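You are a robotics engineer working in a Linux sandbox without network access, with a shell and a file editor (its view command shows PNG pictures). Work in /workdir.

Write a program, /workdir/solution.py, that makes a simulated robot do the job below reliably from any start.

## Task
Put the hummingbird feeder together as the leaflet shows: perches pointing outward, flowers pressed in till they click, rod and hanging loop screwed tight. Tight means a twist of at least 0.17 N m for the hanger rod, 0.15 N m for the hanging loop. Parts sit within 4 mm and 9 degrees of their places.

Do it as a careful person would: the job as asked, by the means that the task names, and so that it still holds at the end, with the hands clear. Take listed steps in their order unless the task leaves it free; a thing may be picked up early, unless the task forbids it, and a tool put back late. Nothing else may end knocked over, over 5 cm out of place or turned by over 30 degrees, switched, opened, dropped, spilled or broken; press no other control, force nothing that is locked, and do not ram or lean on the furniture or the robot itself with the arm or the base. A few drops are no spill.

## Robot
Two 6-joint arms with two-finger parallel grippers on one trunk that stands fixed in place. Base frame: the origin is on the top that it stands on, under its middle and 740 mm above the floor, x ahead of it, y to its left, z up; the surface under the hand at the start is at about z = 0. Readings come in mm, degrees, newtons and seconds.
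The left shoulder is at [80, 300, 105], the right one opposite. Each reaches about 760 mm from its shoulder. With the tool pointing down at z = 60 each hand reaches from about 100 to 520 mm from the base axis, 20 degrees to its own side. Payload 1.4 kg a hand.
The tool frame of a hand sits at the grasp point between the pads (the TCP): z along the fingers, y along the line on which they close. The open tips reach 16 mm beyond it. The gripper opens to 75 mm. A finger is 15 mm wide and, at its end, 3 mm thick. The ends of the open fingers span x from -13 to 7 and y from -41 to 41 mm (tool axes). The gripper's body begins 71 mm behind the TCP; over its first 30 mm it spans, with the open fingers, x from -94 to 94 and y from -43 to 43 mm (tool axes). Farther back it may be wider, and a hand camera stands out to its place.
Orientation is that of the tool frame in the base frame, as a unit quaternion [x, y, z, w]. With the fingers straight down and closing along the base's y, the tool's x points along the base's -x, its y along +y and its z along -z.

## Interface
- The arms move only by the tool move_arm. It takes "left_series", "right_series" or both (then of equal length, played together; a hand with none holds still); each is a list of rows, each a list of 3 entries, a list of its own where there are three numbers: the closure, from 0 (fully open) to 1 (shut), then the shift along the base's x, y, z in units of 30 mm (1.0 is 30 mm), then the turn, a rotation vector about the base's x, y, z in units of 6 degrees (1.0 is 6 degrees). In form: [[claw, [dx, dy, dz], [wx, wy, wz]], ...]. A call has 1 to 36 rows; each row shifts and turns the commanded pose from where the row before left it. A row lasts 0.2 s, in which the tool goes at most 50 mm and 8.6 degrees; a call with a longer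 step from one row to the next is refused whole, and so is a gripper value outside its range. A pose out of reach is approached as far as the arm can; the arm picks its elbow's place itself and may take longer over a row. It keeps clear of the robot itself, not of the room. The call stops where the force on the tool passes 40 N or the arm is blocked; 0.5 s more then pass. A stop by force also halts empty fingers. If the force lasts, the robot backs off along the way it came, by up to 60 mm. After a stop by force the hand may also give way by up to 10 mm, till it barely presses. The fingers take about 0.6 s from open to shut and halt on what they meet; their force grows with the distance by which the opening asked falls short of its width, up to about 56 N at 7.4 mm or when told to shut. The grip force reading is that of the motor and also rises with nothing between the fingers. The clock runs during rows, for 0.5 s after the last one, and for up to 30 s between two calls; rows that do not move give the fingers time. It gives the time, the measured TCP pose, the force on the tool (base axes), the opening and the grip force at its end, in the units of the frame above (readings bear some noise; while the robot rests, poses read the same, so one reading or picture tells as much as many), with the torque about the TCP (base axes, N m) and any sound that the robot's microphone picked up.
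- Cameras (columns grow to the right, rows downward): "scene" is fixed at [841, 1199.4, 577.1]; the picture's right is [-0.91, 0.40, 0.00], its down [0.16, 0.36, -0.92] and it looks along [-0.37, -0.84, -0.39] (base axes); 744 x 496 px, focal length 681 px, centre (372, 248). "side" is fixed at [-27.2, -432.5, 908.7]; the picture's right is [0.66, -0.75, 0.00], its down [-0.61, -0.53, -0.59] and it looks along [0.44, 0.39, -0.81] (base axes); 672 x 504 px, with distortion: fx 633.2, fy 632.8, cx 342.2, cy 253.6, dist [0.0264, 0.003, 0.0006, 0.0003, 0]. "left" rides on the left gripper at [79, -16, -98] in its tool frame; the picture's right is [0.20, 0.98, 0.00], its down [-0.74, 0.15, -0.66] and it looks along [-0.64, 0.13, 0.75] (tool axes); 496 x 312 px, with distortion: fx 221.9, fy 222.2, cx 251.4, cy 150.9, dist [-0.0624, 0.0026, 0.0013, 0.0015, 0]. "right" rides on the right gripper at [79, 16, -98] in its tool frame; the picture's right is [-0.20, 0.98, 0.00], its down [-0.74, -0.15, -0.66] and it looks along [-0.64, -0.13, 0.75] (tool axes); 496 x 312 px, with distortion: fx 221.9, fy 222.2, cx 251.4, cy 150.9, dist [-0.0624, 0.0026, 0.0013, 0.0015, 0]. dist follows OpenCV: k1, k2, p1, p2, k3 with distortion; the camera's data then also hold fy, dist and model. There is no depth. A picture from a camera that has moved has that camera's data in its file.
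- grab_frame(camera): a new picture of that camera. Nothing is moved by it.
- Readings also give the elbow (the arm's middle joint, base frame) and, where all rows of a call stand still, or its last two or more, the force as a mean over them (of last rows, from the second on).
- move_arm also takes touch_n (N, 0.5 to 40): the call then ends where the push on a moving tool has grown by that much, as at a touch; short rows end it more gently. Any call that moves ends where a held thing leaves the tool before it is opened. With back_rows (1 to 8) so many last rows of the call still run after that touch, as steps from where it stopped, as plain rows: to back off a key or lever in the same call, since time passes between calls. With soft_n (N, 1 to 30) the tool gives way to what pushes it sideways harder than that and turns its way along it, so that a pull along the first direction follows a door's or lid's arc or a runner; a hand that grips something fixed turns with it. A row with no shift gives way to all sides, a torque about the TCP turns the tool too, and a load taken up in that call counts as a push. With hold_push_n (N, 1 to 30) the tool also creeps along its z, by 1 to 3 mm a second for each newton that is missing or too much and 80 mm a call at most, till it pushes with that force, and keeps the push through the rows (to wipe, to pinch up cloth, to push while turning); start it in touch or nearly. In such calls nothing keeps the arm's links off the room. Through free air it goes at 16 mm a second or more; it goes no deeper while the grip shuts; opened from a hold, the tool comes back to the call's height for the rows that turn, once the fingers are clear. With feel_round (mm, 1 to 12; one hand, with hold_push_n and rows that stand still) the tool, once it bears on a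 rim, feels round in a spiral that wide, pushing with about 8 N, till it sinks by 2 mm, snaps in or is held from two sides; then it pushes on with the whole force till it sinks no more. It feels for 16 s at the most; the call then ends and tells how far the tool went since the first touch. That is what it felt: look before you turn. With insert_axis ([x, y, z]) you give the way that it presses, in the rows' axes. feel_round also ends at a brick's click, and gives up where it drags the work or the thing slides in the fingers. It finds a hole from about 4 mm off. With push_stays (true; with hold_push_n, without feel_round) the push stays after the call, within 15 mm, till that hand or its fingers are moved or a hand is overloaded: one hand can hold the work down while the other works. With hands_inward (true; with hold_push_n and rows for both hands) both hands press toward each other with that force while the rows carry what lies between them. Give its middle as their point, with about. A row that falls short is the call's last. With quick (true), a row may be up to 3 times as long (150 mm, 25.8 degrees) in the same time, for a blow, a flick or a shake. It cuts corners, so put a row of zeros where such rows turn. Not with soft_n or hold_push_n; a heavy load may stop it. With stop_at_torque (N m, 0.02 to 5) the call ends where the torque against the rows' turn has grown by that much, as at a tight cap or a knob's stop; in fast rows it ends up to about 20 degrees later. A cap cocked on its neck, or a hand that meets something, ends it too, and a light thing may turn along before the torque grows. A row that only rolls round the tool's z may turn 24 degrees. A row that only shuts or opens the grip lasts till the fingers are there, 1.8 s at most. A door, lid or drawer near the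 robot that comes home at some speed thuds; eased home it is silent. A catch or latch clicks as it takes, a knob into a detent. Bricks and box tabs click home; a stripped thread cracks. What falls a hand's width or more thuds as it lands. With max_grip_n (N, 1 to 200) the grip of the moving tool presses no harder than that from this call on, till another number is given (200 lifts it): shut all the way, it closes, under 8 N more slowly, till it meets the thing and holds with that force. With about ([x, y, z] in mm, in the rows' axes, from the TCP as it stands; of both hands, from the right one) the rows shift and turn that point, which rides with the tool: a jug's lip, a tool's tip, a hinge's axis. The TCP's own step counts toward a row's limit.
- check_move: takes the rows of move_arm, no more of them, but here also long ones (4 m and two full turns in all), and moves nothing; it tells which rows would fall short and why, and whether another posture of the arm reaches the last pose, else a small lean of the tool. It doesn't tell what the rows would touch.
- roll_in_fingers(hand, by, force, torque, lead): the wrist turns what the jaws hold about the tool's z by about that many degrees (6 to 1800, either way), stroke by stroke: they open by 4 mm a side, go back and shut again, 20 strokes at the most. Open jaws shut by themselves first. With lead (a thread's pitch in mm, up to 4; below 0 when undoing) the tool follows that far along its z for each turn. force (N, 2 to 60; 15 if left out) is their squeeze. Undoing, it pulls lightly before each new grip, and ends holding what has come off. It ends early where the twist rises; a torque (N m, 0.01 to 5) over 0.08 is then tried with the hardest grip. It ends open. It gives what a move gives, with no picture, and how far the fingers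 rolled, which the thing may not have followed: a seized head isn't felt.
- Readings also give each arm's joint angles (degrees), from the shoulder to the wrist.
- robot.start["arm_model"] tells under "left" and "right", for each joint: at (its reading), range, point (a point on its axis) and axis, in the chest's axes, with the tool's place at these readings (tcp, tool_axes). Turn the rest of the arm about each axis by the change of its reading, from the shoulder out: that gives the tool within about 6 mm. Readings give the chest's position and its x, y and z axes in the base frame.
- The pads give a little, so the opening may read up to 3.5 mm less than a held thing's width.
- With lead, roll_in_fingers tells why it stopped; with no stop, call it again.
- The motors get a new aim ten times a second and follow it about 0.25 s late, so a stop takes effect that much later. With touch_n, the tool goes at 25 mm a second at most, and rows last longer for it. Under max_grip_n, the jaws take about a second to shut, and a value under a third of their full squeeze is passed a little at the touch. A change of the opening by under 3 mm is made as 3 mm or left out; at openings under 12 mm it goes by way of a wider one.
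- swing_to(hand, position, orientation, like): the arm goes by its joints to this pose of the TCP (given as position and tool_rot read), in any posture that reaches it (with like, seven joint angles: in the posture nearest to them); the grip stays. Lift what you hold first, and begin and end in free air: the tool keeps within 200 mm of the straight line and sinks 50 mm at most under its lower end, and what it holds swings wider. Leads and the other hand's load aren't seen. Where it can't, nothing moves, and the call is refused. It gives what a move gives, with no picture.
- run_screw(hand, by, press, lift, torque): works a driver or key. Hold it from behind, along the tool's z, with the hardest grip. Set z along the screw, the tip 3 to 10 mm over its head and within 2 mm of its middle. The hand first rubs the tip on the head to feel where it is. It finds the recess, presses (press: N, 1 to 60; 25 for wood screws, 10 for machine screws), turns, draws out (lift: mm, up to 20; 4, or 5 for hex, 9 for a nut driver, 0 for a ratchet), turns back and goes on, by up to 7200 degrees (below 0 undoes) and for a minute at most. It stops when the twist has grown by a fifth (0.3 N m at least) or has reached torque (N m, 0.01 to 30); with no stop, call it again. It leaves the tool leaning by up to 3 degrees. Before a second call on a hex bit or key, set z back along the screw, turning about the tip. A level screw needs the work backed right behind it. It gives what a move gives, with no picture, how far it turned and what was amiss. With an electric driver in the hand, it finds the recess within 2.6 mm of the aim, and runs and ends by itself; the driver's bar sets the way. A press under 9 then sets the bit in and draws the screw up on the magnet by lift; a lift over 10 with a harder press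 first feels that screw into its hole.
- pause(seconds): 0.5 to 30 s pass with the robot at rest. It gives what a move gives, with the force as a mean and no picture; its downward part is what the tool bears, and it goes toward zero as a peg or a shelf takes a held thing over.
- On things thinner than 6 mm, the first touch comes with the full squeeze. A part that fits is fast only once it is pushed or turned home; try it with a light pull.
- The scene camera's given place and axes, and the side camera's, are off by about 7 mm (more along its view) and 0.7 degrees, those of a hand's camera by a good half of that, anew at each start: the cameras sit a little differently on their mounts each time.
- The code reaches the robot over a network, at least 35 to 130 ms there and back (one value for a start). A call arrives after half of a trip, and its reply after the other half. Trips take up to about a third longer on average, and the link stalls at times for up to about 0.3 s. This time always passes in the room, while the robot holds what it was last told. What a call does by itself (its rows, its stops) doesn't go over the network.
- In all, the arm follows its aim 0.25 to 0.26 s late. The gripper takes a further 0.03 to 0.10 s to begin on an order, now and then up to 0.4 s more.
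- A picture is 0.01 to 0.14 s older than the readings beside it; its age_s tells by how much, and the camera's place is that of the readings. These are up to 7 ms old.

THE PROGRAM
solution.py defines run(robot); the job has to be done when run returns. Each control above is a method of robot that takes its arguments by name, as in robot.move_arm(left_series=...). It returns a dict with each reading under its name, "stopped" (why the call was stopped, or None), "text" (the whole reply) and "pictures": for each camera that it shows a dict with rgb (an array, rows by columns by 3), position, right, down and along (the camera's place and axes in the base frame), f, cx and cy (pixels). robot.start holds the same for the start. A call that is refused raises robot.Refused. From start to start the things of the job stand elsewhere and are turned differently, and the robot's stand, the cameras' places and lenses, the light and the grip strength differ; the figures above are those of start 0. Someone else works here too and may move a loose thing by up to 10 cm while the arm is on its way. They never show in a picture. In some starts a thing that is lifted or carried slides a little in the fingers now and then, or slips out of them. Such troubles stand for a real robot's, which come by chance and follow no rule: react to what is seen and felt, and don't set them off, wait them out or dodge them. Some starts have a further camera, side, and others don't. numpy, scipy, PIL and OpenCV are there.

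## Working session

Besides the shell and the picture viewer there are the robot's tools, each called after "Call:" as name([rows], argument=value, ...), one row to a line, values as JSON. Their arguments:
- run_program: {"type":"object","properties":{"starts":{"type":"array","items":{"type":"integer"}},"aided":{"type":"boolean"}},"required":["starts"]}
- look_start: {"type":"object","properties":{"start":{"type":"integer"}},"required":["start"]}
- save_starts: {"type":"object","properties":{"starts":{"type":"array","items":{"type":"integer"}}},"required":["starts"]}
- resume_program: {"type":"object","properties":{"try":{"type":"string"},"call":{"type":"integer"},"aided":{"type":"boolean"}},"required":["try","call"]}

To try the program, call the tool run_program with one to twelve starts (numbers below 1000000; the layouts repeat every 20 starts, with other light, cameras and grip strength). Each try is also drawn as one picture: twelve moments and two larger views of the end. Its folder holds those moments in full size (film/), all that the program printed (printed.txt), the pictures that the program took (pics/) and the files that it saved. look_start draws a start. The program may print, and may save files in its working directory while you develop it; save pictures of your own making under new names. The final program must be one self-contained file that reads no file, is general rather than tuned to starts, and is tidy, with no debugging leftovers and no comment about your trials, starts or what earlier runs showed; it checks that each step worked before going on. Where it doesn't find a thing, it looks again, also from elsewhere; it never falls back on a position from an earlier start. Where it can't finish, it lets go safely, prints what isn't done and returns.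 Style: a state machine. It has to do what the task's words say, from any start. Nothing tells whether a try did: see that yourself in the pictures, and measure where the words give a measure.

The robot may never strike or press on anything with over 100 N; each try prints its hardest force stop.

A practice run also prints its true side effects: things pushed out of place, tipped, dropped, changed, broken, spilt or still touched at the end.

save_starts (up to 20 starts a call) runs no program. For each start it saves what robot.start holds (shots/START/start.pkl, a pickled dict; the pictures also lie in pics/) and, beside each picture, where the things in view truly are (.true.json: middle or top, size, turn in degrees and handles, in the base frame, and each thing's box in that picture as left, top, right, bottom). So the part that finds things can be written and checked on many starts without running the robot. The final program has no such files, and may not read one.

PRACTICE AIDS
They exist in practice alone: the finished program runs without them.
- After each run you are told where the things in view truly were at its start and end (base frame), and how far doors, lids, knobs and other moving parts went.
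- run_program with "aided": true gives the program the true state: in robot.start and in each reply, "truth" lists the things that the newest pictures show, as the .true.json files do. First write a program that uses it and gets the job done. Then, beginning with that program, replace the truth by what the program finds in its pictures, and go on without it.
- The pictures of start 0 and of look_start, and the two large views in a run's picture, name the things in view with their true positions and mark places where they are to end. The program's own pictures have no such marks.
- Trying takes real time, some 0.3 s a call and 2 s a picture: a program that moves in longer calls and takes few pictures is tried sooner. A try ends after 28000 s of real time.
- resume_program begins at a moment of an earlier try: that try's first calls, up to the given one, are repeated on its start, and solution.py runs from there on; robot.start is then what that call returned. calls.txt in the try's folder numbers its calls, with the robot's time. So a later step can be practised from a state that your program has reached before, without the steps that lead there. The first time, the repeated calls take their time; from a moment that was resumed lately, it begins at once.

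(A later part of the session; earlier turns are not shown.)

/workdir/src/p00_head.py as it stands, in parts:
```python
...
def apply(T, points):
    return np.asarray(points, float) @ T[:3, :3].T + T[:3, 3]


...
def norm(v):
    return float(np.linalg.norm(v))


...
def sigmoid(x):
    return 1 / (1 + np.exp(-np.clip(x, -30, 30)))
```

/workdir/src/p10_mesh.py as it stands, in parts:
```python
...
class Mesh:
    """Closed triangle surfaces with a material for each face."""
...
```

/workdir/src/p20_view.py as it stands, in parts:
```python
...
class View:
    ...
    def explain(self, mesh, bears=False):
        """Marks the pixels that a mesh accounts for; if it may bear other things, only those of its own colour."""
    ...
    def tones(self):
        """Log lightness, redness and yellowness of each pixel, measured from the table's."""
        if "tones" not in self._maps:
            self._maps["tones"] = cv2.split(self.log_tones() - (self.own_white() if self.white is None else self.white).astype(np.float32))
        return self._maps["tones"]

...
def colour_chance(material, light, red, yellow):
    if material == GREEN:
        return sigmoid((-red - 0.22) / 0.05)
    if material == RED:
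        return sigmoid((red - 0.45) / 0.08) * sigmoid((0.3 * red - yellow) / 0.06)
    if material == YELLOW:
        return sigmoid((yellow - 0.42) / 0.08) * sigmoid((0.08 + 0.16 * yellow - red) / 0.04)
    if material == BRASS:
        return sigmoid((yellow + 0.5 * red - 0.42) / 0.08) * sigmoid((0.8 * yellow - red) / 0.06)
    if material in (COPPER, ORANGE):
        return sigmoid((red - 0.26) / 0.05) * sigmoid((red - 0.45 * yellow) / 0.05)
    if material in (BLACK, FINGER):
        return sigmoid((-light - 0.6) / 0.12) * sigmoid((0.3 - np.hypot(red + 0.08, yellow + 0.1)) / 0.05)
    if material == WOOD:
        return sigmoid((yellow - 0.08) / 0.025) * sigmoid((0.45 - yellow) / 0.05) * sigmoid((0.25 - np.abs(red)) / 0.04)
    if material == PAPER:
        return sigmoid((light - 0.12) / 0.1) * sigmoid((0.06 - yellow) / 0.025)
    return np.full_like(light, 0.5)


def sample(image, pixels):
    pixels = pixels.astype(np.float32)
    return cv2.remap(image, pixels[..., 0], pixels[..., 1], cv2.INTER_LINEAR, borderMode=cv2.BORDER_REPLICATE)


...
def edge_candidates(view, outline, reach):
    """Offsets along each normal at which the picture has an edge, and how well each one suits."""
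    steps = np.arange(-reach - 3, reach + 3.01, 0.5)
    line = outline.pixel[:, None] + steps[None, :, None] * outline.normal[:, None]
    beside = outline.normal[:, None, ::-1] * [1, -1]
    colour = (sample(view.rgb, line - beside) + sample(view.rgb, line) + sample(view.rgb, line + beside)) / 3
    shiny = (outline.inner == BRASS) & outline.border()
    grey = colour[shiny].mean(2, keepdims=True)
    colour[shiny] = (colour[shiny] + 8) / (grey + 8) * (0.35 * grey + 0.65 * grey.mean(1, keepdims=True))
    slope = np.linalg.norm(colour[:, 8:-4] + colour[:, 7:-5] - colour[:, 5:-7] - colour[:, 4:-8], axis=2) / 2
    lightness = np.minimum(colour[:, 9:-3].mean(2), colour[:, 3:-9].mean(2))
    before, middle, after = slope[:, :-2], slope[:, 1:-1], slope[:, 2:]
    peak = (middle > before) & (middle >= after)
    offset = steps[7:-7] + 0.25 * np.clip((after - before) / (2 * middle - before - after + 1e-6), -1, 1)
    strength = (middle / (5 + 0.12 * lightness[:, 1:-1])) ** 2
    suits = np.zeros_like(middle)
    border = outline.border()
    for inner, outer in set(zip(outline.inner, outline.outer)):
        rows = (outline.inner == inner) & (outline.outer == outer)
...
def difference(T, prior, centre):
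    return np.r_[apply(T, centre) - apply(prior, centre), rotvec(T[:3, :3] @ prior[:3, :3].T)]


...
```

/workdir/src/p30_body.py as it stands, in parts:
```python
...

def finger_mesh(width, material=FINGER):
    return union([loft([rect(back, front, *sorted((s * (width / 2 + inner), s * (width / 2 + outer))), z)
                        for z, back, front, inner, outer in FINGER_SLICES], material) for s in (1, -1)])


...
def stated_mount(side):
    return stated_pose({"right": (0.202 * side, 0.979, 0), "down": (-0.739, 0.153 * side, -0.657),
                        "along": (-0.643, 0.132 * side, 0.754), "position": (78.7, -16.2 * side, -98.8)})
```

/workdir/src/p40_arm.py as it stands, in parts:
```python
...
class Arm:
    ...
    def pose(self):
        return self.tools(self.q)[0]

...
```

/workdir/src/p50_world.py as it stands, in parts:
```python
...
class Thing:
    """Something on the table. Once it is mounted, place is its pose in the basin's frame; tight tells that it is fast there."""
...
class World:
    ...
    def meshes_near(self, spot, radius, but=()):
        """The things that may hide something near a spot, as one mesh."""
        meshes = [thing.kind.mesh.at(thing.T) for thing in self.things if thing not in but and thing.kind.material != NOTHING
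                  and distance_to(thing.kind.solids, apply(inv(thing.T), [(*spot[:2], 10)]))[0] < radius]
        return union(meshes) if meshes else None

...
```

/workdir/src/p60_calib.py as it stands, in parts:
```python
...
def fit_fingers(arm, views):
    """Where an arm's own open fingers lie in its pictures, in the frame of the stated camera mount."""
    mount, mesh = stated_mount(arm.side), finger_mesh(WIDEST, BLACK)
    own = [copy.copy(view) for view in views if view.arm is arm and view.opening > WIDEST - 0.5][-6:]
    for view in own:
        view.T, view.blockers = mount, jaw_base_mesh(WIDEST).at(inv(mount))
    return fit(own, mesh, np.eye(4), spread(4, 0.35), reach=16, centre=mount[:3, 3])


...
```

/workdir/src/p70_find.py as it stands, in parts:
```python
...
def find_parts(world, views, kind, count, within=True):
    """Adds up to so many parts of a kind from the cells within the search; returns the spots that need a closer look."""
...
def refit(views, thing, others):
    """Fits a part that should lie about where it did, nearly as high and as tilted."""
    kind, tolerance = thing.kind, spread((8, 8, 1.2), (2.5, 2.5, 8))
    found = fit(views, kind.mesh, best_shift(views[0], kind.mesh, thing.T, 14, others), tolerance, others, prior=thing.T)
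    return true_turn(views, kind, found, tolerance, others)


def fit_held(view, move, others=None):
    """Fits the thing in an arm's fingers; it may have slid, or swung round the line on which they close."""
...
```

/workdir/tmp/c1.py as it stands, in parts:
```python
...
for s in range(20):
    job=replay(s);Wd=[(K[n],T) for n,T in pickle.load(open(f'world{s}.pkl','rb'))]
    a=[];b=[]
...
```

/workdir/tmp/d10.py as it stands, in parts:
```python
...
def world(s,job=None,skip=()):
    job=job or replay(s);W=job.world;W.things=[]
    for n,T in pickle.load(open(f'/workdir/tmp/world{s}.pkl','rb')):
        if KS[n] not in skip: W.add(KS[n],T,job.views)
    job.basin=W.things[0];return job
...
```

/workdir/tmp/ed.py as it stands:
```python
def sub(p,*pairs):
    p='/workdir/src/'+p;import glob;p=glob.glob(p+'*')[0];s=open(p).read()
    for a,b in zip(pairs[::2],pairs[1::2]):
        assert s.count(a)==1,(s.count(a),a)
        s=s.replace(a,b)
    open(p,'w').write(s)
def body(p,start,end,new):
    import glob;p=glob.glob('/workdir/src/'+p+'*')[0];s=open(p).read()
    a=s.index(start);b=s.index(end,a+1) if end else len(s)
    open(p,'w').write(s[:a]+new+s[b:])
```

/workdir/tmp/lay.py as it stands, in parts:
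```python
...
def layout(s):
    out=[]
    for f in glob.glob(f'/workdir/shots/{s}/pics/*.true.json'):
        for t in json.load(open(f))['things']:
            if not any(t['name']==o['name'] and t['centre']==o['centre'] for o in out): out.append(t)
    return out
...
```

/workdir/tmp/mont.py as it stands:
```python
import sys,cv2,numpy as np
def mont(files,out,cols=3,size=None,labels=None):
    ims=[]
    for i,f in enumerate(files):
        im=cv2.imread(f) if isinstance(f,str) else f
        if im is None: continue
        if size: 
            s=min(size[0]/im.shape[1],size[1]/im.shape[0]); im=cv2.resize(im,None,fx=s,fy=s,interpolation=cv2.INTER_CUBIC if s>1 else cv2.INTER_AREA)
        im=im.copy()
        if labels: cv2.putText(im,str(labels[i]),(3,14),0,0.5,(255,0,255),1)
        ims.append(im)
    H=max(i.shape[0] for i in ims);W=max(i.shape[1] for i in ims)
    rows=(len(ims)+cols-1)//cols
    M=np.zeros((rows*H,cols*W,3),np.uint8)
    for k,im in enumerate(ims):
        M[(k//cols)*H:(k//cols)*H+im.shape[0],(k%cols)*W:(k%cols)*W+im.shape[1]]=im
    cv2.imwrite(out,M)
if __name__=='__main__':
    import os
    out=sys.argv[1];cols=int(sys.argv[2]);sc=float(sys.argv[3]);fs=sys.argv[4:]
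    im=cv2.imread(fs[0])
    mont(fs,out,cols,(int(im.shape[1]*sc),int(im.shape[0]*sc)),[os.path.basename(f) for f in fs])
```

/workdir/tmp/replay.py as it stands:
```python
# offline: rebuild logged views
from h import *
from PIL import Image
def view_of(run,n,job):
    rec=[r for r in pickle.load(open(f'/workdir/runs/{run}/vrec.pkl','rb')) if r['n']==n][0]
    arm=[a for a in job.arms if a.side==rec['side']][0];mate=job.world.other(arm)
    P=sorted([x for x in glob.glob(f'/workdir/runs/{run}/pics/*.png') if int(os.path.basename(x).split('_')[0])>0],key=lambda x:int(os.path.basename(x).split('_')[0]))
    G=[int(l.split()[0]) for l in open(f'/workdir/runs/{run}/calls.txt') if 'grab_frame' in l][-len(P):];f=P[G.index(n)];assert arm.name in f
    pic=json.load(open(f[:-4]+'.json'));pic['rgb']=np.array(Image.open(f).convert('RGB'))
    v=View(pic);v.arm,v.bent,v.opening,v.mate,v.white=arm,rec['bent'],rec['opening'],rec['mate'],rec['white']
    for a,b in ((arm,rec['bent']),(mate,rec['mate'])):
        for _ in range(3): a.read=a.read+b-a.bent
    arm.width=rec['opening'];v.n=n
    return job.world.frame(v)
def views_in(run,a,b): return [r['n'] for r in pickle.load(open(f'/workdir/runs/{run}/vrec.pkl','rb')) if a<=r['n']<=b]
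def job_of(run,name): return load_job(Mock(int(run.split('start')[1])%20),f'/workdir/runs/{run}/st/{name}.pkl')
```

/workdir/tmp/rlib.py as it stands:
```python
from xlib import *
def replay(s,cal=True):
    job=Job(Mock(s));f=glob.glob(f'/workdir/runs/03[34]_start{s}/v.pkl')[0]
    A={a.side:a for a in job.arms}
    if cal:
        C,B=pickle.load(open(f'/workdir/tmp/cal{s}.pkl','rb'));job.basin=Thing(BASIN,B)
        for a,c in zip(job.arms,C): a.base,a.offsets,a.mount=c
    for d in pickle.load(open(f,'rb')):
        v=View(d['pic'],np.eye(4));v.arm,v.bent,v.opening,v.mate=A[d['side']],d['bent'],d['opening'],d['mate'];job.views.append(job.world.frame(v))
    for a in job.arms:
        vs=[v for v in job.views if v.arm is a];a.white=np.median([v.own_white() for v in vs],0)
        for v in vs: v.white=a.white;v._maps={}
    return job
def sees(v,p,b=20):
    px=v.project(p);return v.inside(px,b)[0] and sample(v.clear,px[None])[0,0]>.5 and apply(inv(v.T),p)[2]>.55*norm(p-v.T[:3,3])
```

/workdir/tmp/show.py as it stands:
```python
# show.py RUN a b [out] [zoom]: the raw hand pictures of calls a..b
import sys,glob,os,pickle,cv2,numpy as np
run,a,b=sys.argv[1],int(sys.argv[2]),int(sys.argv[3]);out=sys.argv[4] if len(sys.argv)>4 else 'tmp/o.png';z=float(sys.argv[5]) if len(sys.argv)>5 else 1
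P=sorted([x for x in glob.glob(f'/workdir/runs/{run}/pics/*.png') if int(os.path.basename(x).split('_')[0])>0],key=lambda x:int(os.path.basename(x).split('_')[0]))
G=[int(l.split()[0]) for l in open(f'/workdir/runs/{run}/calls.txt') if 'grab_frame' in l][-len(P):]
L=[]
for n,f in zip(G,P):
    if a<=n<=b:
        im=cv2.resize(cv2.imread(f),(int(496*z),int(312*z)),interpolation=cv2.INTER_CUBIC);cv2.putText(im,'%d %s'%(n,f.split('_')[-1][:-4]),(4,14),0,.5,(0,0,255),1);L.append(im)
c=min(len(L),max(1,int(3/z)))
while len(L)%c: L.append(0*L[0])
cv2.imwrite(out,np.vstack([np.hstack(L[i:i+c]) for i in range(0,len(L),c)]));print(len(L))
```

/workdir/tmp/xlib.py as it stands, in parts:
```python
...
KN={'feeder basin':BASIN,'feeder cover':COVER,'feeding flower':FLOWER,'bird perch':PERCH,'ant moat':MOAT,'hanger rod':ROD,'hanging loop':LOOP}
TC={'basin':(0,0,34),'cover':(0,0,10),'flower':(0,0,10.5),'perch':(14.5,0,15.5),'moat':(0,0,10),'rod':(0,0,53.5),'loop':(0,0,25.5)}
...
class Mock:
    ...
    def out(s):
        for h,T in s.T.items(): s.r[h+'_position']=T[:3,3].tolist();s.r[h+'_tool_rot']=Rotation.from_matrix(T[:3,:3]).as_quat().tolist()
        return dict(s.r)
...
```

View /workdir/tmp/o.png

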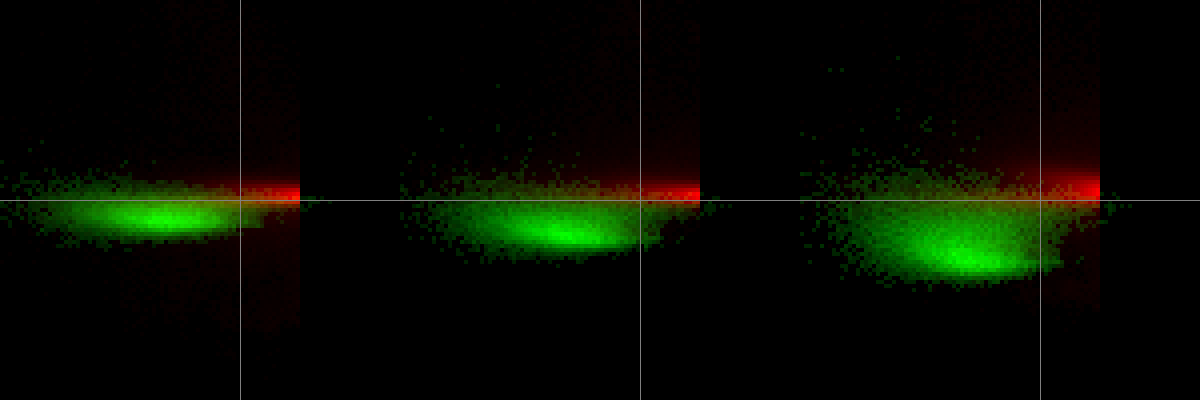

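```bash
cd /workdir/tmp && cat > c2.py <<'E'
import pickle,numpy as np
from scipy.optimize import minimize
IN,OUT=pickle.load(open('c1.pkl','rb'));a=np.vstack(IN);b=np.vstack(OUT)
sg=lambda x:1/(1+np.exp(-np.clip(x,-30,30)))
old=lambda t:sg((-t[:,0]-.6)/.12)*sg((.3-np.hypot(t[:,1]+.08,t[:,2]+.1))/.05)
b=b[np.hypot(b[:,1]+.08,b[:,2]+.1)<.25];a=a[np.hypot(a[:,1]+.08,a[:,2]+.1)<.25]
def new(t,p): return sg(p[0]*t[:,0]+p[1]*t[:,1]+p[2]*t[:,2]+p[3])
w=old(b)*.9+.1
f=lambda p:-np.log(new(a,p)*.98+.01).mean()-(w*np.log(.99-.98*new(b,p))).sum()/w.sum()
r=minimize(f,[-5,-10,-30,-4]);print(r.x,r.fun)
for nm,g in (('old',old),('new',lambda t:new(t,r.x)),('mix',lambda t:sg((-t[:,0]-.5)/.12)*sg((-.2*t[:,0]-.14-t[:,2]-.2*t[:,1]-.06)/.022))):
    d=b[b[:,0]<-.6];print(nm,'in',np.percentile(g(a),[5,10,25,50]).round(2),'dark out',np.percentile(g(d),[50,75,90,95]).round(2))
E
python c2.py
```

```text
[  -6.33897985   -6.74990686 -111.54799604   -6.91916736] 0.2484461620162789
old in [0.65 0.76 0.89 0.95] dark out [0.72 0.86 0.93 0.95]
new in [0.53 0.88 0.99 1.  ] dark out [0.02 0.1  0.33 0.62]
mix in [0.28 0.53 0.84 0.95] dark out [0.04 0.15 0.45 0.69]
```

```bash
cd /workdir/tmp && cat > c3.py <<'E'
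from replay import *
import dev
old=dev.colour_chance;_ec=dev.edge_candidates
def new(material,light,red,yellow):
    c=old(material,light,red,yellow)
    if material==BLACK: c=old(material,light-.05,red,yellow)*(0.2+0.8*sigmoid((-yellow-0.05*light-0.06)/0.015))
    return c
R={'a':[],'h':[]}
for run in ['044_start%d'%s for s in (0,1,3,4,5,7)]:
    for f in sorted(glob.glob(f'/workdir/runs/{run}/st/*_approach.pkl')+glob.glob(f'/workdir/runs/{run}/st/*_enter.pkl'),key=lambda f:int(os.path.basename(f).split('_')[0])):
        nm=os.path.basename(f)[:-4];n0=int(nm.split('_')[0])
        if n0>400: continue
        job=job_of(run,nm);th=job.move.thing
        if th.kind is not PERCH: continue
        n=views_in(run,n0+1,9999)[0];r=[]
        for cc in (old,new):
            dev.colour_chance=cc;v=view_of(run,n,job)
            if 'app' in nm: f=refit([v],th,job.world.meshes_near(th.centre,th.kind.size+20,[th]))
            else: f=fit_held(v,job.move,job.world.meshes_near(job.move.arm.pose[:3,3],80,[th]))
            r.append(f)
        R['a' if 'app' in nm else 'h'].append('%.2f>%.2f(%.1f,%.0f)'%(r[0].score,r[1].score,*gap(r[0].T,r[1].T)))
    for k in R: print(run,k,*R[k]);R[k]=[]
E
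python c3.py
```

```text
044_start0 a 0.88>0.93(0.1,0) 0.95>0.98(0.0,0) 0.95>0.98(1.5,1) 0.73>0.86(0.1,0) 0.74>0.82(0.0,0) 0.99>1.00(0.0,0) 0.96>0.98(0.0,0) 1.00>1.00(0.0,0)
044_start0 h 0.96>0.95(0.0,0) 0.94>0.99(0.2,0) 0.94>0.99(1.0,2) 0.87>0.96(0.1,0)
044_start1 a 0.99>0.99(0.0,0) 0.96>0.97(0.0,0) 0.97>0.97(0.1,0) 0.99>1.00(0.0,0) 0.96>0.99(0.0,0)
044_start1 h 0.96>0.95(0.0,0) 0.92>0.96(0.1,0) 0.99>0.97(0.1,0) 0.99>0.97(0.2,0)
044_start3 a 0.88>0.95(0.1,0) 0.95>0.97(0.0,0) 0.96>0.96(0.0,0) 0.95>0.95(0.1,0) 0.38>0.60(0.2,1) 0.41>0.58(0.3,0) 0.31>0.57(0.3,1) 0.19>0.47(10.1,6) 0.31>0.61(0.8,4) 0.31>0.60(0.3,0) 0.34>0.65(0.3,1) 0.19>0.51(9.0,4)
044_start3 h 1.00>0.99(0.1,0) 0.97>0.95(0.1,0) 0.99>0.99(0.0,0) 0.88>0.92(0.3,0) 0.89>0.95(0.1,0)
044_start4 a 1.00>0.99(0.1,0) 0.98>0.99(0.0,0) 0.93>0.96(0.0,0) 1.00>1.00(0.0,0)
044_start4 h 0.97>0.99(0.0,0) 0.96>0.98(0.1,0) 0.90>0.90(0.6,0) 0.88>0.86(0.4,0) 0.98>0.98(0.9,2)
044_start5 a 0.99>0.99(0.0,0) 0.97>0.96(0.1,0) 0.99>0.99(0.0,0) 0.23>0.01(4.3,6) 0.97>0.98(0.0,0) 0.99>0.99(0.0,0) 1.00>1.00(0.0,0) 0.99>0.99(0.0,0)
044_start5 h 0.92>0.92(0.2,0) 1.00>0.97(0.0,0) 0.90>0.98(0.0,0) 0.98>1.00(0.0,0) 0.94>0.94(0.1,0)
044_start7 a 0.83>0.94(0.1,0) 0.92>0.96(0.0,0) 0.87>0.93(0.0,0) 0.92>0.95(0.1,0) 0.44>0.73(0.1,0) 0.56>0.71(0.3,1)
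044_start7 h 0.94>0.95(0.0,0) 1.00>1.00(0.0,0) 0.96>1.00(1.4,3)
```

```bash
cd /workdir/tmp && python - <<'E'
from ed import *
sub('p20','''    if material in (BLACK, FINGER):
        return sigmoid((-light - 0.6) / 0.12) * sigmoid((0.3 - np.hypot(red + 0.08, yellow + 0.1)) / 0.05)
''','''    if material == FINGER:
        return sigmoid((-light - 0.6) / 0.12) * sigmoid((0.3 - np.hypot(red + 0.08, yellow + 0.1)) / 0.05)
    if material == BLACK:   # bluer than the shadows on the table
        return colour_chance(FINGER, light - 0.05, red, yellow) * (0.2 + 0.8 * sigmoid((-yellow - 0.05 * light - 0.06) / 0.015))
''','''    slope = np.linalg.norm(colour[:, 8:-4] + colour[:, 7:-5] - colour[:, 5:-7] - colour[:, 4:-8], axis=2) / 2
''','''    tint = 200 * np.clip(sample(view.tones()[2], line), -0.12, 0.04) * (outline.inner == BLACK)[:, None]
    both = np.dstack([colour, tint])
    slope = np.linalg.norm(both[:, 8:-4] + both[:, 7:-5] - both[:, 5:-7] - both[:, 4:-8], axis=2) / 2
''')
sub('p60','finger_mesh(WIDEST, BLACK)','finger_mesh(WIDEST)')
sub('p30','def finger_mesh(width, material=FINGER):','def finger_mesh(width):','FINGER_SLICES], material) for s in','FINGER_SLICES], FINGER) for s in')
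E
sed -i 's/^old=dev.colour_chance.*/old=dev.colour_chance/; s/for cc in (old,new)/for cc in (old,old)/' c3.py; python c3.py | sed 's/>[0-9.]*([0-9.,]*)//g'
cat > c4.py <<'E'
from rlib import *
for s in (0,3,7,12):
    job=replay(s)
    for a in job.arms:
        f=fit_fingers(a,job.views);print(s,a.name,round(f.score,2),round(f.seen),(difference(f.T,np.eye(4),np.zeros(3))*[1,1,1,57,57,57]).round(2))
E
python c4.py; git status 2>/dev/null | head -1
```

```text
044_start0 a 0.95 0.98 0.98 0.92 0.91 1.00 0.99 1.00
044_start0 h 0.99 0.99 1.00 0.97
044_start1 a 1.00 0.98 0.97 1.00 0.99
044_start1 h 0.95 0.97 0.97 0.99
044_start3 a 0.96 0.98 0.97 0.93 0.62 0.61 0.68 0.61 0.68 0.71 0.70 0.59
044_start3 h 0.99 0.95 0.99 0.96 0.92
044_start4 a 0.99 0.99 0.99 1.00
044_start4 h 1.00 0.97 0.90 0.88 0.99
044_start5 a 0.99 0.96 0.99 0.00 0.97 0.99 1.00 0.99
044_start5 h 0.96 0.97 0.98 1.00 0.96
044_start7 a 0.96 0.96 0.93 0.96 0.81 0.82
044_start7 h 0.95 1.00 0.99
0 left 0.99 2421 [-0.5  -2.34  0.65 -0.21 -0.01  0.56]
0 right 0.99 2642 [ 3.14 -2.02  1.97 -0.28 -0.2   0.18]
3 left 0.98 2380 [-1.19  1.79  3.85  0.23  0.04 -0.21]
3 right 0.96 2361 [ 0.16 -0.86 -1.57  0.08 -0.11 -0.13]
7 left 0.82 3432 [  7.82  -1.89 -10.69  -0.02  -0.06  -0.07]
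7 right 0.89 2672 [2.59 1.14 2.49 0.13 0.03 0.32]
12 left 0.97 2539 [ 0.03 -2.07  7.51  0.45  0.16 -0.16]
12 right 0.96 2543 [ 1.8  -1.48 -5.58 -0.15  0.11  0.11]
```

```bash
cd /workdir/tmp && cat > c4.py <<'E'
from rlib import *
import dev
fm=dev.finger_mesh;cc=dev.colour_chance
def blk(w):
    m=fm(w);return Mesh(m.V,m.F,m.material*0+BLACK)
for s in (7,12,9,15):
    job=replay(s)
    for a in job.arms:
        for k in (0,1):
            dev.finger_mesh=(fm,blk)[k];dev.colour_chance=(cc,lambda m,*t:cc(FINGER if m==BLACK else m,*t))[k]
            for v in job.views: v._maps={}
            f=fit_fingers(a,job.views);print(s,a.name,k,round(f.score,2),round(f.seen),(difference(f.T,np.eye(4),stated_mount(a.side)[:3,3])*[1,1,1,57,57,57]).round(2),(a.mount-stated_mount(a.side))[:3,3].round(1))
E
python c4.py; python - <<'E'
import sys;sys.path.insert(0,'/workdir/tmp')
from rlib import *
import dev
K={v.name:v for v in vars(dev).values() if isinstance(v,Kind) and v.material!=NOTHING}
for s in range(20):
    job=replay(s);Wd=[Thing(K[n],T) for n,T in pickle.load(open(f'world{s}.pkl','rb'))];W=job.world
    W.things=[t for t in Wd if t.kind is not PERCH];W.explain(job.views);LOG=[]
    loc=dev.locate
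    def locate(*a): f=loc(*a);LOG.append(f);return f
    dev.locate=locate;find_parts(W,job.views,PERCH,4);dev.locate=loc
    L=[t for t in layout(s) if KN.get(t['name']) is PERCH];out=[]
    for f in LOG:
        if f.T is None: out.append('none');continue
        c=apply(f.T,TC['perch']);t=min(L,key=lambda t:norm(c-t['centre']));out.append('s%.2f %.0fmm t%.0f/%.0f'%(f.score,norm(c-t['centre']),np.arccos(np.clip(f.T[2,2],-1,1))/DEG,t['tilt']))
    print(s,' | '.join(out),flush=True)
E
```

```text
7 left 0 0.82 3432 [  7.9   -2.03 -10.6   -0.02  -0.06  -0.07] [-8.2  1.8 10.7]
7 left 1 0.81 3468 [  7.9   -2.01 -10.59  -0.02  -0.05  -0.07] [-8.2  1.8 10.7]
7 right 0 0.89 2672 [2.45 1.8  2.49 0.13 0.03 0.32] [-2.5 -1.6 -2.2]
7 right 1 0.9 2637 [2.43 1.81 2.53 0.13 0.03 0.32] [-2.5 -1.6 -2.2]
12 left 0 0.97 2539 [-0.29 -1.5   7.16  0.45  0.16 -0.16] [-0.   1.6 -6.3]
12 left 1 0.96 2568 [-0.22 -1.47  7.11  0.45  0.13 -0.14] [-0.   1.6 -6.3]
12 right 0 0.96 2543 [ 1.58 -1.58 -5.77 -0.15  0.11  0.11] [-1.8  1.9  6.5]
12 right 1 0.98 2522 [ 1.72 -2.05 -6.54 -0.25  0.13 -0.09] [-1.8  1.9  6.5]
9 left 0 0.99 2141 [-6.23  2.48  4.74 -0.29  0.42 -0.14] [ 5.8 -2.3 -3.2]
9 left 1 0.99 2142 [-6.2   2.48  4.73 -0.29  0.4  -0.14] [ 5.8 -2.3 -3.2]
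9 right 0 0.98 2002 [-8.57  0.78  2.6  -0.11  0.03 -0.13] [ 8.1 -0.7 -2.4]
9 right 1 0.98 2002 [-8.56  0.78  2.6  -0.11  0.02 -0.13] [ 8.1 -0.7 -2.4]
15 left 0 0.95 2385 [-1.28  3.43  2.91 -0.03  0.34 -0.31] [ 1.1 -3.4 -3.2]
15 left 1 0.95 2385 [-1.27  3.49  2.92 -0.02  0.33 -0.29] [ 1.1 -3.4 -3.2]
15 right 0 0.94 2451 [ 1.95 -2.29 -1.32  0.15 -0.19 -0.44] [-2.1  2.5  1.8]
15 right 1 0.94 2453 [ 2.02 -2.69 -1.37  0.07 -0.2  -0.59] [-2.1  2.5  1.8]
0 s0.91 3mm t37/37 | s0.96 2mm t37/37 | s0.94 2mm t38/37 | s0.88 3mm t37/37
1 s0.96 2mm t37/37 | s0.94 1mm t38/37 | s0.97 1mm t38/37 | s0.98 1mm t38/37
2 s0.95 1mm t37/37 | s0.85 2mm t37/37 | s0.77 2mm t3/2 | s0.82 2mm t37/37
3 s0.97 2mm t37/37 | s0.84 1mm t90/90 | s0.84 1mm t37/37 | s0.72 2mm t37/37
4 s0.96 1mm t37/37 | s0.97 1mm t37/37 | none | s0.91 2mm t38/37 | s0.05 617mm t78/37 | none | s0.02 601mm t91/37
5 s0.94 1mm t175/175 | s0.98 1mm t38/37 | s0.93 0mm t38/37 | s0.97 1mm t37/37
6 s0.92 2mm t38/37 | s0.90 2mm t38/37 | s0.76 3mm t40/37 | s0.92 2mm t39/37
7 s0.94 1mm t37/37 | s0.85 0mm t90/90 | s0.74 2mm t38/37 | s0.77 2mm t37/37
8 s0.84 1mm t75/75 | s0.85 1mm t38/37 | s0.92 1mm t37/37 | none | none | s0.80 2mm t38/37
9 s0.82 1mm t38/37 | s0.94 1mm t37/37 | s0.94 0mm t37/37 | s0.80 2mm t40/37
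10 s0.97 2mm t37/37 | s0.98 2mm t38/37 | s0.96 2mm t37/37 | s0.91 2mm t37/37
11 s0.70 2mm t37/37 | s0.96 2mm t37/37 | s0.95 2mm t37/37 | s0.95 3mm t38/37
12 s0.95 1mm t75/75 | s0.99 1mm t37/37 | s0.88 4mm t38/37 | s0.57 6mm t166/2 | none | none | none
13 s0.93 1mm t38/37 | s0.95 1mm t37/37 | s0.87 1mm t38/37 | s0.89 1mm t37/37
14 s0.98 1mm t37/37 | s0.97 2mm t37/37 | s0.92 3mm t38/37 | s0.66 5mm t39/37 | s0.28 655mm t90/37 | s0.15 207mm t97/37 | s0.14 644mm t24/37
15 s0.87 2mm t38/37 | s0.90 1mm t38/37 | s0.89 1mm t37/37 | s0.88 2mm t38/37
16 s0.97 3mm t38/37 | s0.95 2mm t38/37 | s0.76 3mm t38/37 | s0.92 5mm t35/37
17 s0.78 1mm t37/37 | s0.63 2mm t23/24 | s0.67 4mm t37/37 | s0.80 4mm t37/37 | s0.02 286mm t111/24 | s0.18 862mm t93/37 | s0.25 872mm t85/37
18 s0.92 2mm t38/37 | s0.92 2mm t39/37 | s0.83 2mm t39/37 | s0.68 4mm t33/37
19 s0.86 2mm t36/37 | s0.85 1mm t37/37 | s0.89 2mm t36/37 | s0.85 3mm t40/37
```

```bash
cd /workdir && awk '/^choose_part call 399/,/^choose_part call 485/' runs/044_start4/log.txt | grep -v "press 0" | cut -c1-170 | head -80; python tmp/show.py 044_start4 400 470
```

```text
choose_part call 399 t 852
  plan flower [481. 150.   9.] [-0.63 -0.16  0.76] left mount w 30 cost 3.5 tilts 11 52 to [199. -29.  30.]
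approach call 399 t 852
   grip 75 -> 74.5 g 0.0
    fit flower v[402] s 0.87 seen 160 d [ 0.   0.4 -0.2 -1.4  0.  -0.1]
grasp call 402 t 857
   grip 42 -> 41.5 g 0.3
   line err [-1.4 -0.9  1.3] F [ 4.3 -1.9  0.3] 
    fit flower v[405, 402] s 0.84 seen 336 d [-0.2  0.2  1.1 -0.1 -0.2  0.1]
   line err [-0.7 -0.7  1.3] F [ 0.4 -0.4  1. ] 
   nod to 14.4 at 15.1 F [-2.   0.7  0.7] 
   grip 0 -> 29.6 g 54.6
   line err [ 1.2 -0.2  1.6] F [-0.8  0.3 -1.5] 
    fit flower v[410] s 0.97 seen 166 d [-1.8 -0.2  1.8 -0.5  0.1 -0.4]
line_up call 410 t 868
    fit asm v[412] s 0.52 seen 1813 d [-2.1  0.8  0.4  0.1  0.5 -0.8]
    fit asm v[412] s 0.50 seen 1851 d [-2.1  0.9  0.4  0.1  0.4 -0.7]
    fit asm v[412] s 0.54 seen 871 d [ 1.5  0.  -0.1 -0.1 -0.2  1. ]
    fit flower v[412] s 0.74 seen 157 d [-1.4  1.5 -0.4  1.3  0.3  0.8]
   rel [ 0.2 -1.5 26.8] [0.8 1.5 0.5] miss [-1.7  1.7]
enter call 412 t 874
   hover miss [0.5 0.1] n 418  h 15.4
    fit asm v[419] s 0.42 seen 1844 d [ 1.3  0.3 -0.2 -0.2 -0.3  0.5]
    fit asm v[419] s 0.47 seen 1822 d [ 1.3 -1.3 -0.1 -0.3 -0.6  0.5]
  TROUBLE the feeder is not where it was
recover call 419 t 887
find_feeder_again call 424 t 895
    fit asm v[427] s 0.28 seen 1221 d [  0.9   2.2  -6.6   0.7   2.6 -10.4]
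    fit asm v[427] s 0.28 seen 1256 d [ 1.2  2.7 -7.4 -0.2  2.5 14.6]
    fit asm v[427] s 0.75 seen 1238 d [ 0.1  1.1 -6.  -0.4  2.8 17.8]
    fit asm v[427] s 0.77 seen 1228 d [ 0.1  1.1 -6.  -0.   2.9  2.8]
    fit asm v[427] s 0.76 seen 1244 d [  0.5   1.7  -6.6   0.5   3.  -12.1]
    fit asm v[427] s 0.28 seen 1157 d [ 1.2  2.5 -7.1  0.9  2.9 -9.7]
    fit asm v[431] s 0.29 seen 1361 d [ 1.6  1.7 -6.9  0.4  3.6 16.3]
    fit asm v[431] s 0.29 seen 1453 d [ 1.6  1.9 -7.   0.3  3.1 10.6]
    fit asm v[431] s 0.80 seen 1350 d [ 0.7  1.7 -4.7  0.4  3.9 16. ]
    fit asm v[431] s 0.79 seen 1368 d [ 0.7  1.7 -4.8  0.9  3.8  1. ]
    fit asm v[431] s 0.81 seen 1341 d [  0.6   1.7  -4.6   1.2   3.8 -14. ]
    fit asm v[431] s 0.32 seen 1490 d [  1.4   1.8  -6.5   1.3   3.5 -10.4]
    fit asm v[429] s 0.28 seen 1426 d [-2.2 -2.5  4.3  0.5  3.  -8.3]
    fit asm v[429] s 0.29 seen 1476 d [-2.1 -1.6  2.9 -0.1  3.4  6.3]
    fit asm v[429] s 0.85 seen 1560 d [-2.4 -2.5  4.4 -0.   3.5 17.3]
    fit asm v[429] s 0.85 seen 1560 d [-2.4 -2.5  4.4  0.4  3.5  2.3]
    fit asm v[429] s 0.87 seen 1552 d [ -2.4  -2.5   4.4   0.8   3.3 -12.7]
    fit asm v[429] s 0.41 seen 1347 d [ -2.2  -2.7   4.6   0.6   3.1 -13.9]
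    fit asm v[427, 431, 429] s 0.82 seen 4091 d [0.2 0.6 0.8 0.4 0.1 0. ]
line_up call 431 t 914
    fit asm v[434] s 0.53 seen 1779 d [-1.7  1.7  0.5 -0.2  0.1  0.2]
    fit asm v[434] s 0.55 seen 1764 d [-1.4  1.4  1.4 -0.3 -0.1 -0.2]
    fit asm v[434] s 0.58 seen 870 d [ 1.3 -0.5 -0.2 -0.1 -0.2 -0.4]
    fit flower v[434] s 0.70 seen 156 d [-0.1  0.1  0.2 -0.4 -0.7  0.4]
   rel [ 1.5 -0.2 27.9] [ 0.5 -0.4  1. ] miss [-0.   1.2]
enter call 434 t 928
   hover miss [0.  0.3] n 438  h 14.4
    fit asm v[439] s 0.45 seen 1778 d [ 1.6 -0.1 -0.3 -0.1 -0.4 -0. ]
    fit asm v[439] s 0.45 seen 1777 d [ 1.4 -1.4 -0.  -0.3 -0.6 -0.1]
    fit asm v[439] s 0.63 seen 862 d [ 0.9 -0.1 -0.1 -0.1  0.1 -0.1]
    fit flower v[439] s 0.49 seen 160 d [ 0.2 -0.1  0.3  1.  -0.9 -0.9]
    fit flower v[439] s 0.51 seen 159 d [ 0.3  0.1 -0.   1.4 -1.8 -1.3]
    fit flower v[439] s 0.55 seen 213 d [-1.5  0.5  2.7 11.2  6.3 -0.8]
    fit flower v[439] s 0.32 seen 135 d [ 1.  -1.   2.  -7.4 -6.6 -0.1]
    fit flower v[439] s 0.17 seen 202 d [-3.9  3.1  1.   3.2 -1.1  0.7]
    fit flower v[439] s 0.37 seen 136 d [  1.2  -2.2   3.  -15.5 -15.3   2.1]
  TROUBLE the flower is not seen well in the fingers
recover call 439 t 936
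lay_down call 444 t 944
    fit flower v[446] s 0.88 seen 220 d [-1.1 -1.2 -0.  -0.8  1.7 -1.2]
   line err [-0.7  1.5  0.3] F [1.  0.9 3.2] 
   nod to 0.0 at 1.9 F [-0.9  0.3  1.8] 
   grip 54 -> 54.5 g 0.0
   line err [ 0.6 -0.6 -0.5] F [-0.3 -0.1 -1.7] 
  truth [135.0, 62.0, 10.0] -72.0 41 mine [144.6  69.9  12.8] 
search call 450 t 961
take_stock call 456 t 972
  stock [] leads []
choose_part call 456 t 972
  plan flower [135.  62.  10.] [ 0.58 -0.31  0.76] left mount w 30 cost 2.8 tilts 4 44 to [199. -28.  30.]
approach call 456 t 972
   grip 75 -> 75.1 g 0.0
    fit flower v[460] s 0.92 seen 166 d [-0.4  0.4 -0.2  0.9  1.2  0.2]
18
```

View /workdir/tmp/o.png

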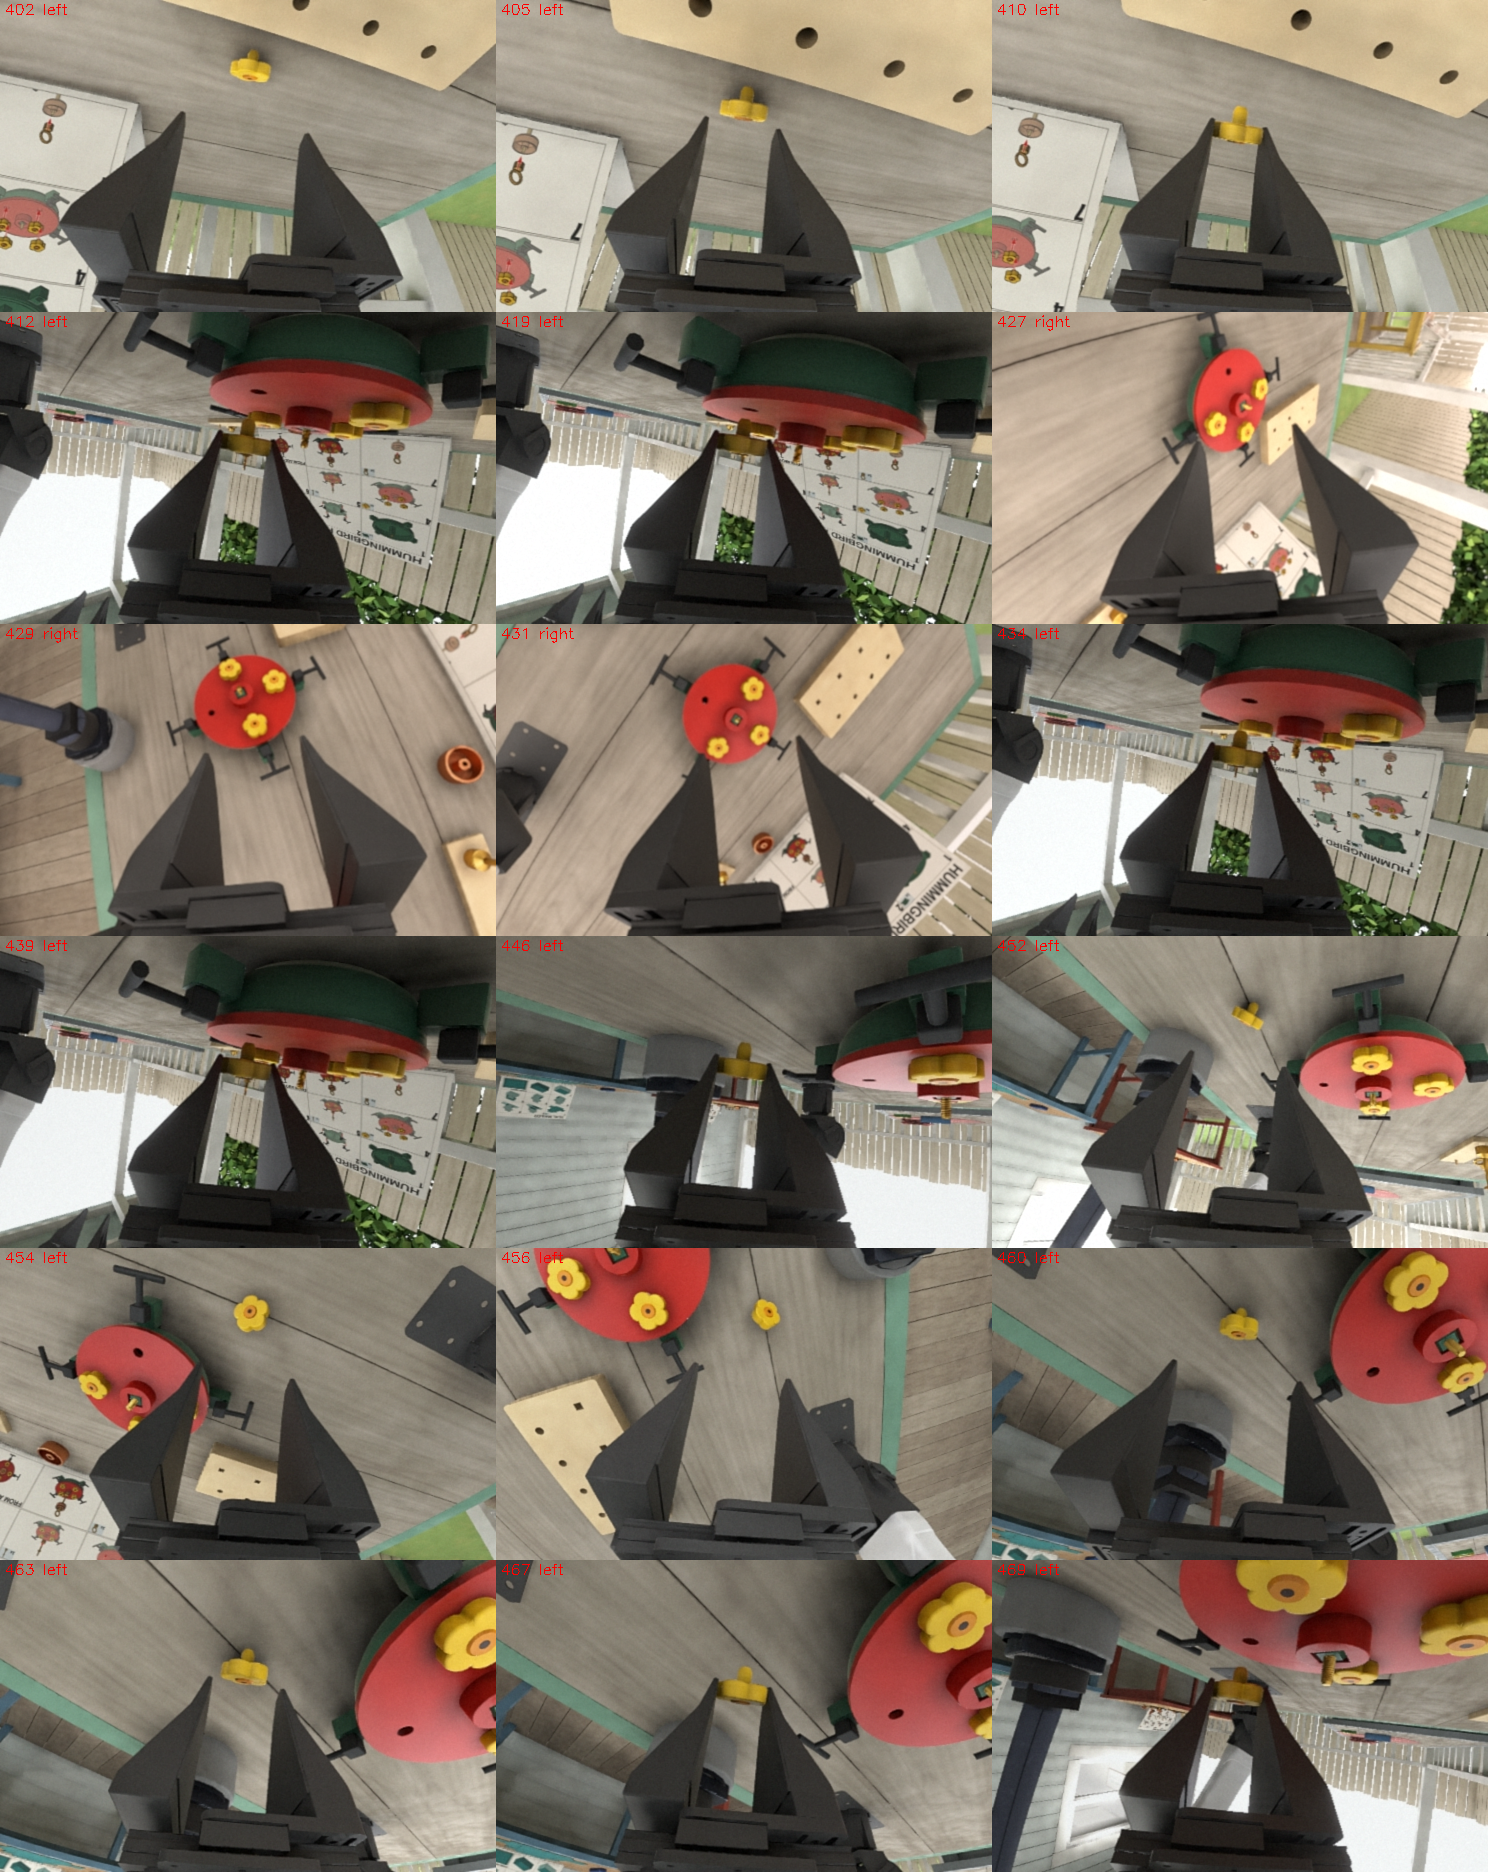

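```bash
cd /workdir && awk '/^choose_part call 767/,/^search call 8[2-9]/' runs/044_start4/log.txt | grep -v "press 0" | cut -c1-170 | head -70; python tmp/show.py 044_start4 778 822
```

```text
choose_part call 767 t 1594
  plan loop [ 536. -459.    8.] [-0.16 -0.97 -0.18] right mount w 19.7 cost 4.8 tilts 41 60 to [248. -20. 154.]
approach call 767 t 1594
   grip 75 -> 73.7 g 0.1
    fit loop v[772] s 0.94 seen 264 d [-1.   1.5  1.7 -0.4 -1.   1.6]
grasp call 772 t 1612
   grip 32 -> 32.2 g 0.1
   line err [-1.8  1.   0.7] F [-0.   0.3  1.4] 
    fit loop v[775, 772] s 0.85 seen 707 d [ 0.8 -0.6 -0.4 -1.3 -0.9 -0.1]
   line err [-1.  -1.9  0.3] F [-0.  -0.2  1.3] 
   grip 0 -> 18.8 g 32.1
   line err [-1.8 -1.2 -3.1] F [ 0.1  0.  -2.4] 
    fit loop v[779] s 0.78 seen 410 d [-1.2  2.  -0.   3.5 -1.6  0.6]
line_up call 779 t 1622
    fit asm v[781] s 0.71 seen 668 d [-1.4 -0.7 -0.5  0.3  0.1 -0.3]
    fit loop v[781] s 0.96 seen 399 d [-0.1  0.3 -0.5 -0.4  0.3  0.2]
   rel [ 0.9  1.9 25.8] [-0.5 -1.1  1.7] miss [3.3 3.4]
    fit asm v[783] s 0.70 seen 695 d [ 0.5  0.   0.3 -0.  -0.  -0. ]
    fit loop v[783] s 0.92 seen 403 d [-0.2  0.2 -0.5 -0.1  0.1  0.2]
    fit asm v[784] s 0.77 seen 1434 d [ 0.3  1.6  0.4 -0.2  0.1 -0.3]
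    fit loop v[784] s 0.83 seen 370 d [-1.2  4.1  2.8 -2.7 -0.4  0.2]
   cross [ 0.2 -0.3  0.8] sights [-0.2  0.3 -0.9] [ 0.2 -0.7 -0.6]
   rel [ 0.4  2.6 24.5] [-0.5 -1.   1.9] miss [2.2 3.6]
enter call 784 t 1636
   hover miss [0.5 0.5] n 791  h 11.9
    fit asm v[792] s 0.72 seen 730 d [-0.1  0.5 -1.3 -0.3  0.1  0. ]
    fit loop v[792] s 0.89 seen 388 d [ 0.   0.1 -0.2 -0.1  0.  -0.4]
    fit asm v[793] s 0.83 seen 1316 d [ 2.2  1.8  1.6  0.2 -0.1 -0.1]
    fit loop v[793] s 0.89 seen 354 d [-1.   1.8  2.7 -1.1  1.   0.3]
   cross [ 0.3 -0.4  1.2] sights [-0.2  0.3 -0.9] [ 0.2 -0.7 -0.7]
   rel [-0.5  0.1 11.9] [-0.4 -2.3  0.8] miss [0.2 0.1]
   nod to 155.3 at 156.2 F [-2.9 -0.9  0.6]  h 2.1
push_home call 794 t 1654
   line err [-1.4 -0.3  2. ] F [-0.6 -1.2  2.2]  h 2.1
   press 3 F [-1.1  1.6  1.6]  h 3.0
   stir (4, 8) F [ 2.2 -4.6  6.3]  h 3.5
   stir (7, 8) F [ 2.6 -2.6  5.4]  h 3.9
    fit asm v[799] s 0.76 seen 746 d [-0.4  2.1 -0.9 -0.3 -0.4 -0.3]
    fit loop v[799] s 0.87 seen 392 d [-0.2  0.1 -0.2  0.   0.6  0.4]
    fit asm v[800] s 0.75 seen 1343 d [ 3.3  0.5  2.2  0.3 -0.2  0.2]
    fit loop v[800] s 0.84 seen 361 d [-0.6  2.1  2.3 -1.4 -0.1 -0. ]
   cross [ 0.2 -0.6  1.2] sights [-0.2  0.4 -0.9] [ 0.2 -0.7 -0.7]
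   rel [-0.5 -0.7  3.5] [ 2.8 -7.3  5. ] miss [-0.8 -1.2]
   grip 28 -> 27.8 g 0.0
   line err [ 1.2 -0.6 -2.5] F [ 0.3 -0.2 -2.1] 
check_part call 803 t 1674
    fit asm v[804] s 0.47 seen 714 d [-1.7 -0.7 -2.7  0.3  0.9  0.4]
    fit asm v[804] s 0.51 seen 773 d [-1.4  2.2  3.  -1.7 -1.5  0.4]
    fit loop v[804] s 0.29 seen 182 d [-1.   2.5  0.2  7.6  4.2  2.5]
    fit asm v[807, 809, 811] s 0.64 seen 4778 d [ 1.4  0.2  0.8 -0.3 -0.7 -0.2]
    fit loop v[807, 809, 811] s 0.01 seen 721 d [  1.6  -1.2  -2.6  -6.4 -17.2 -13.3]
  TROUBLE the loop does not sit in its place
recover call 811 t 1691
search call 815 t 1696
take_stock call 821 t 1713
  stock [('loop', 0)] leads [array([272.,  16.])]
search call 821 t 1713
15
```

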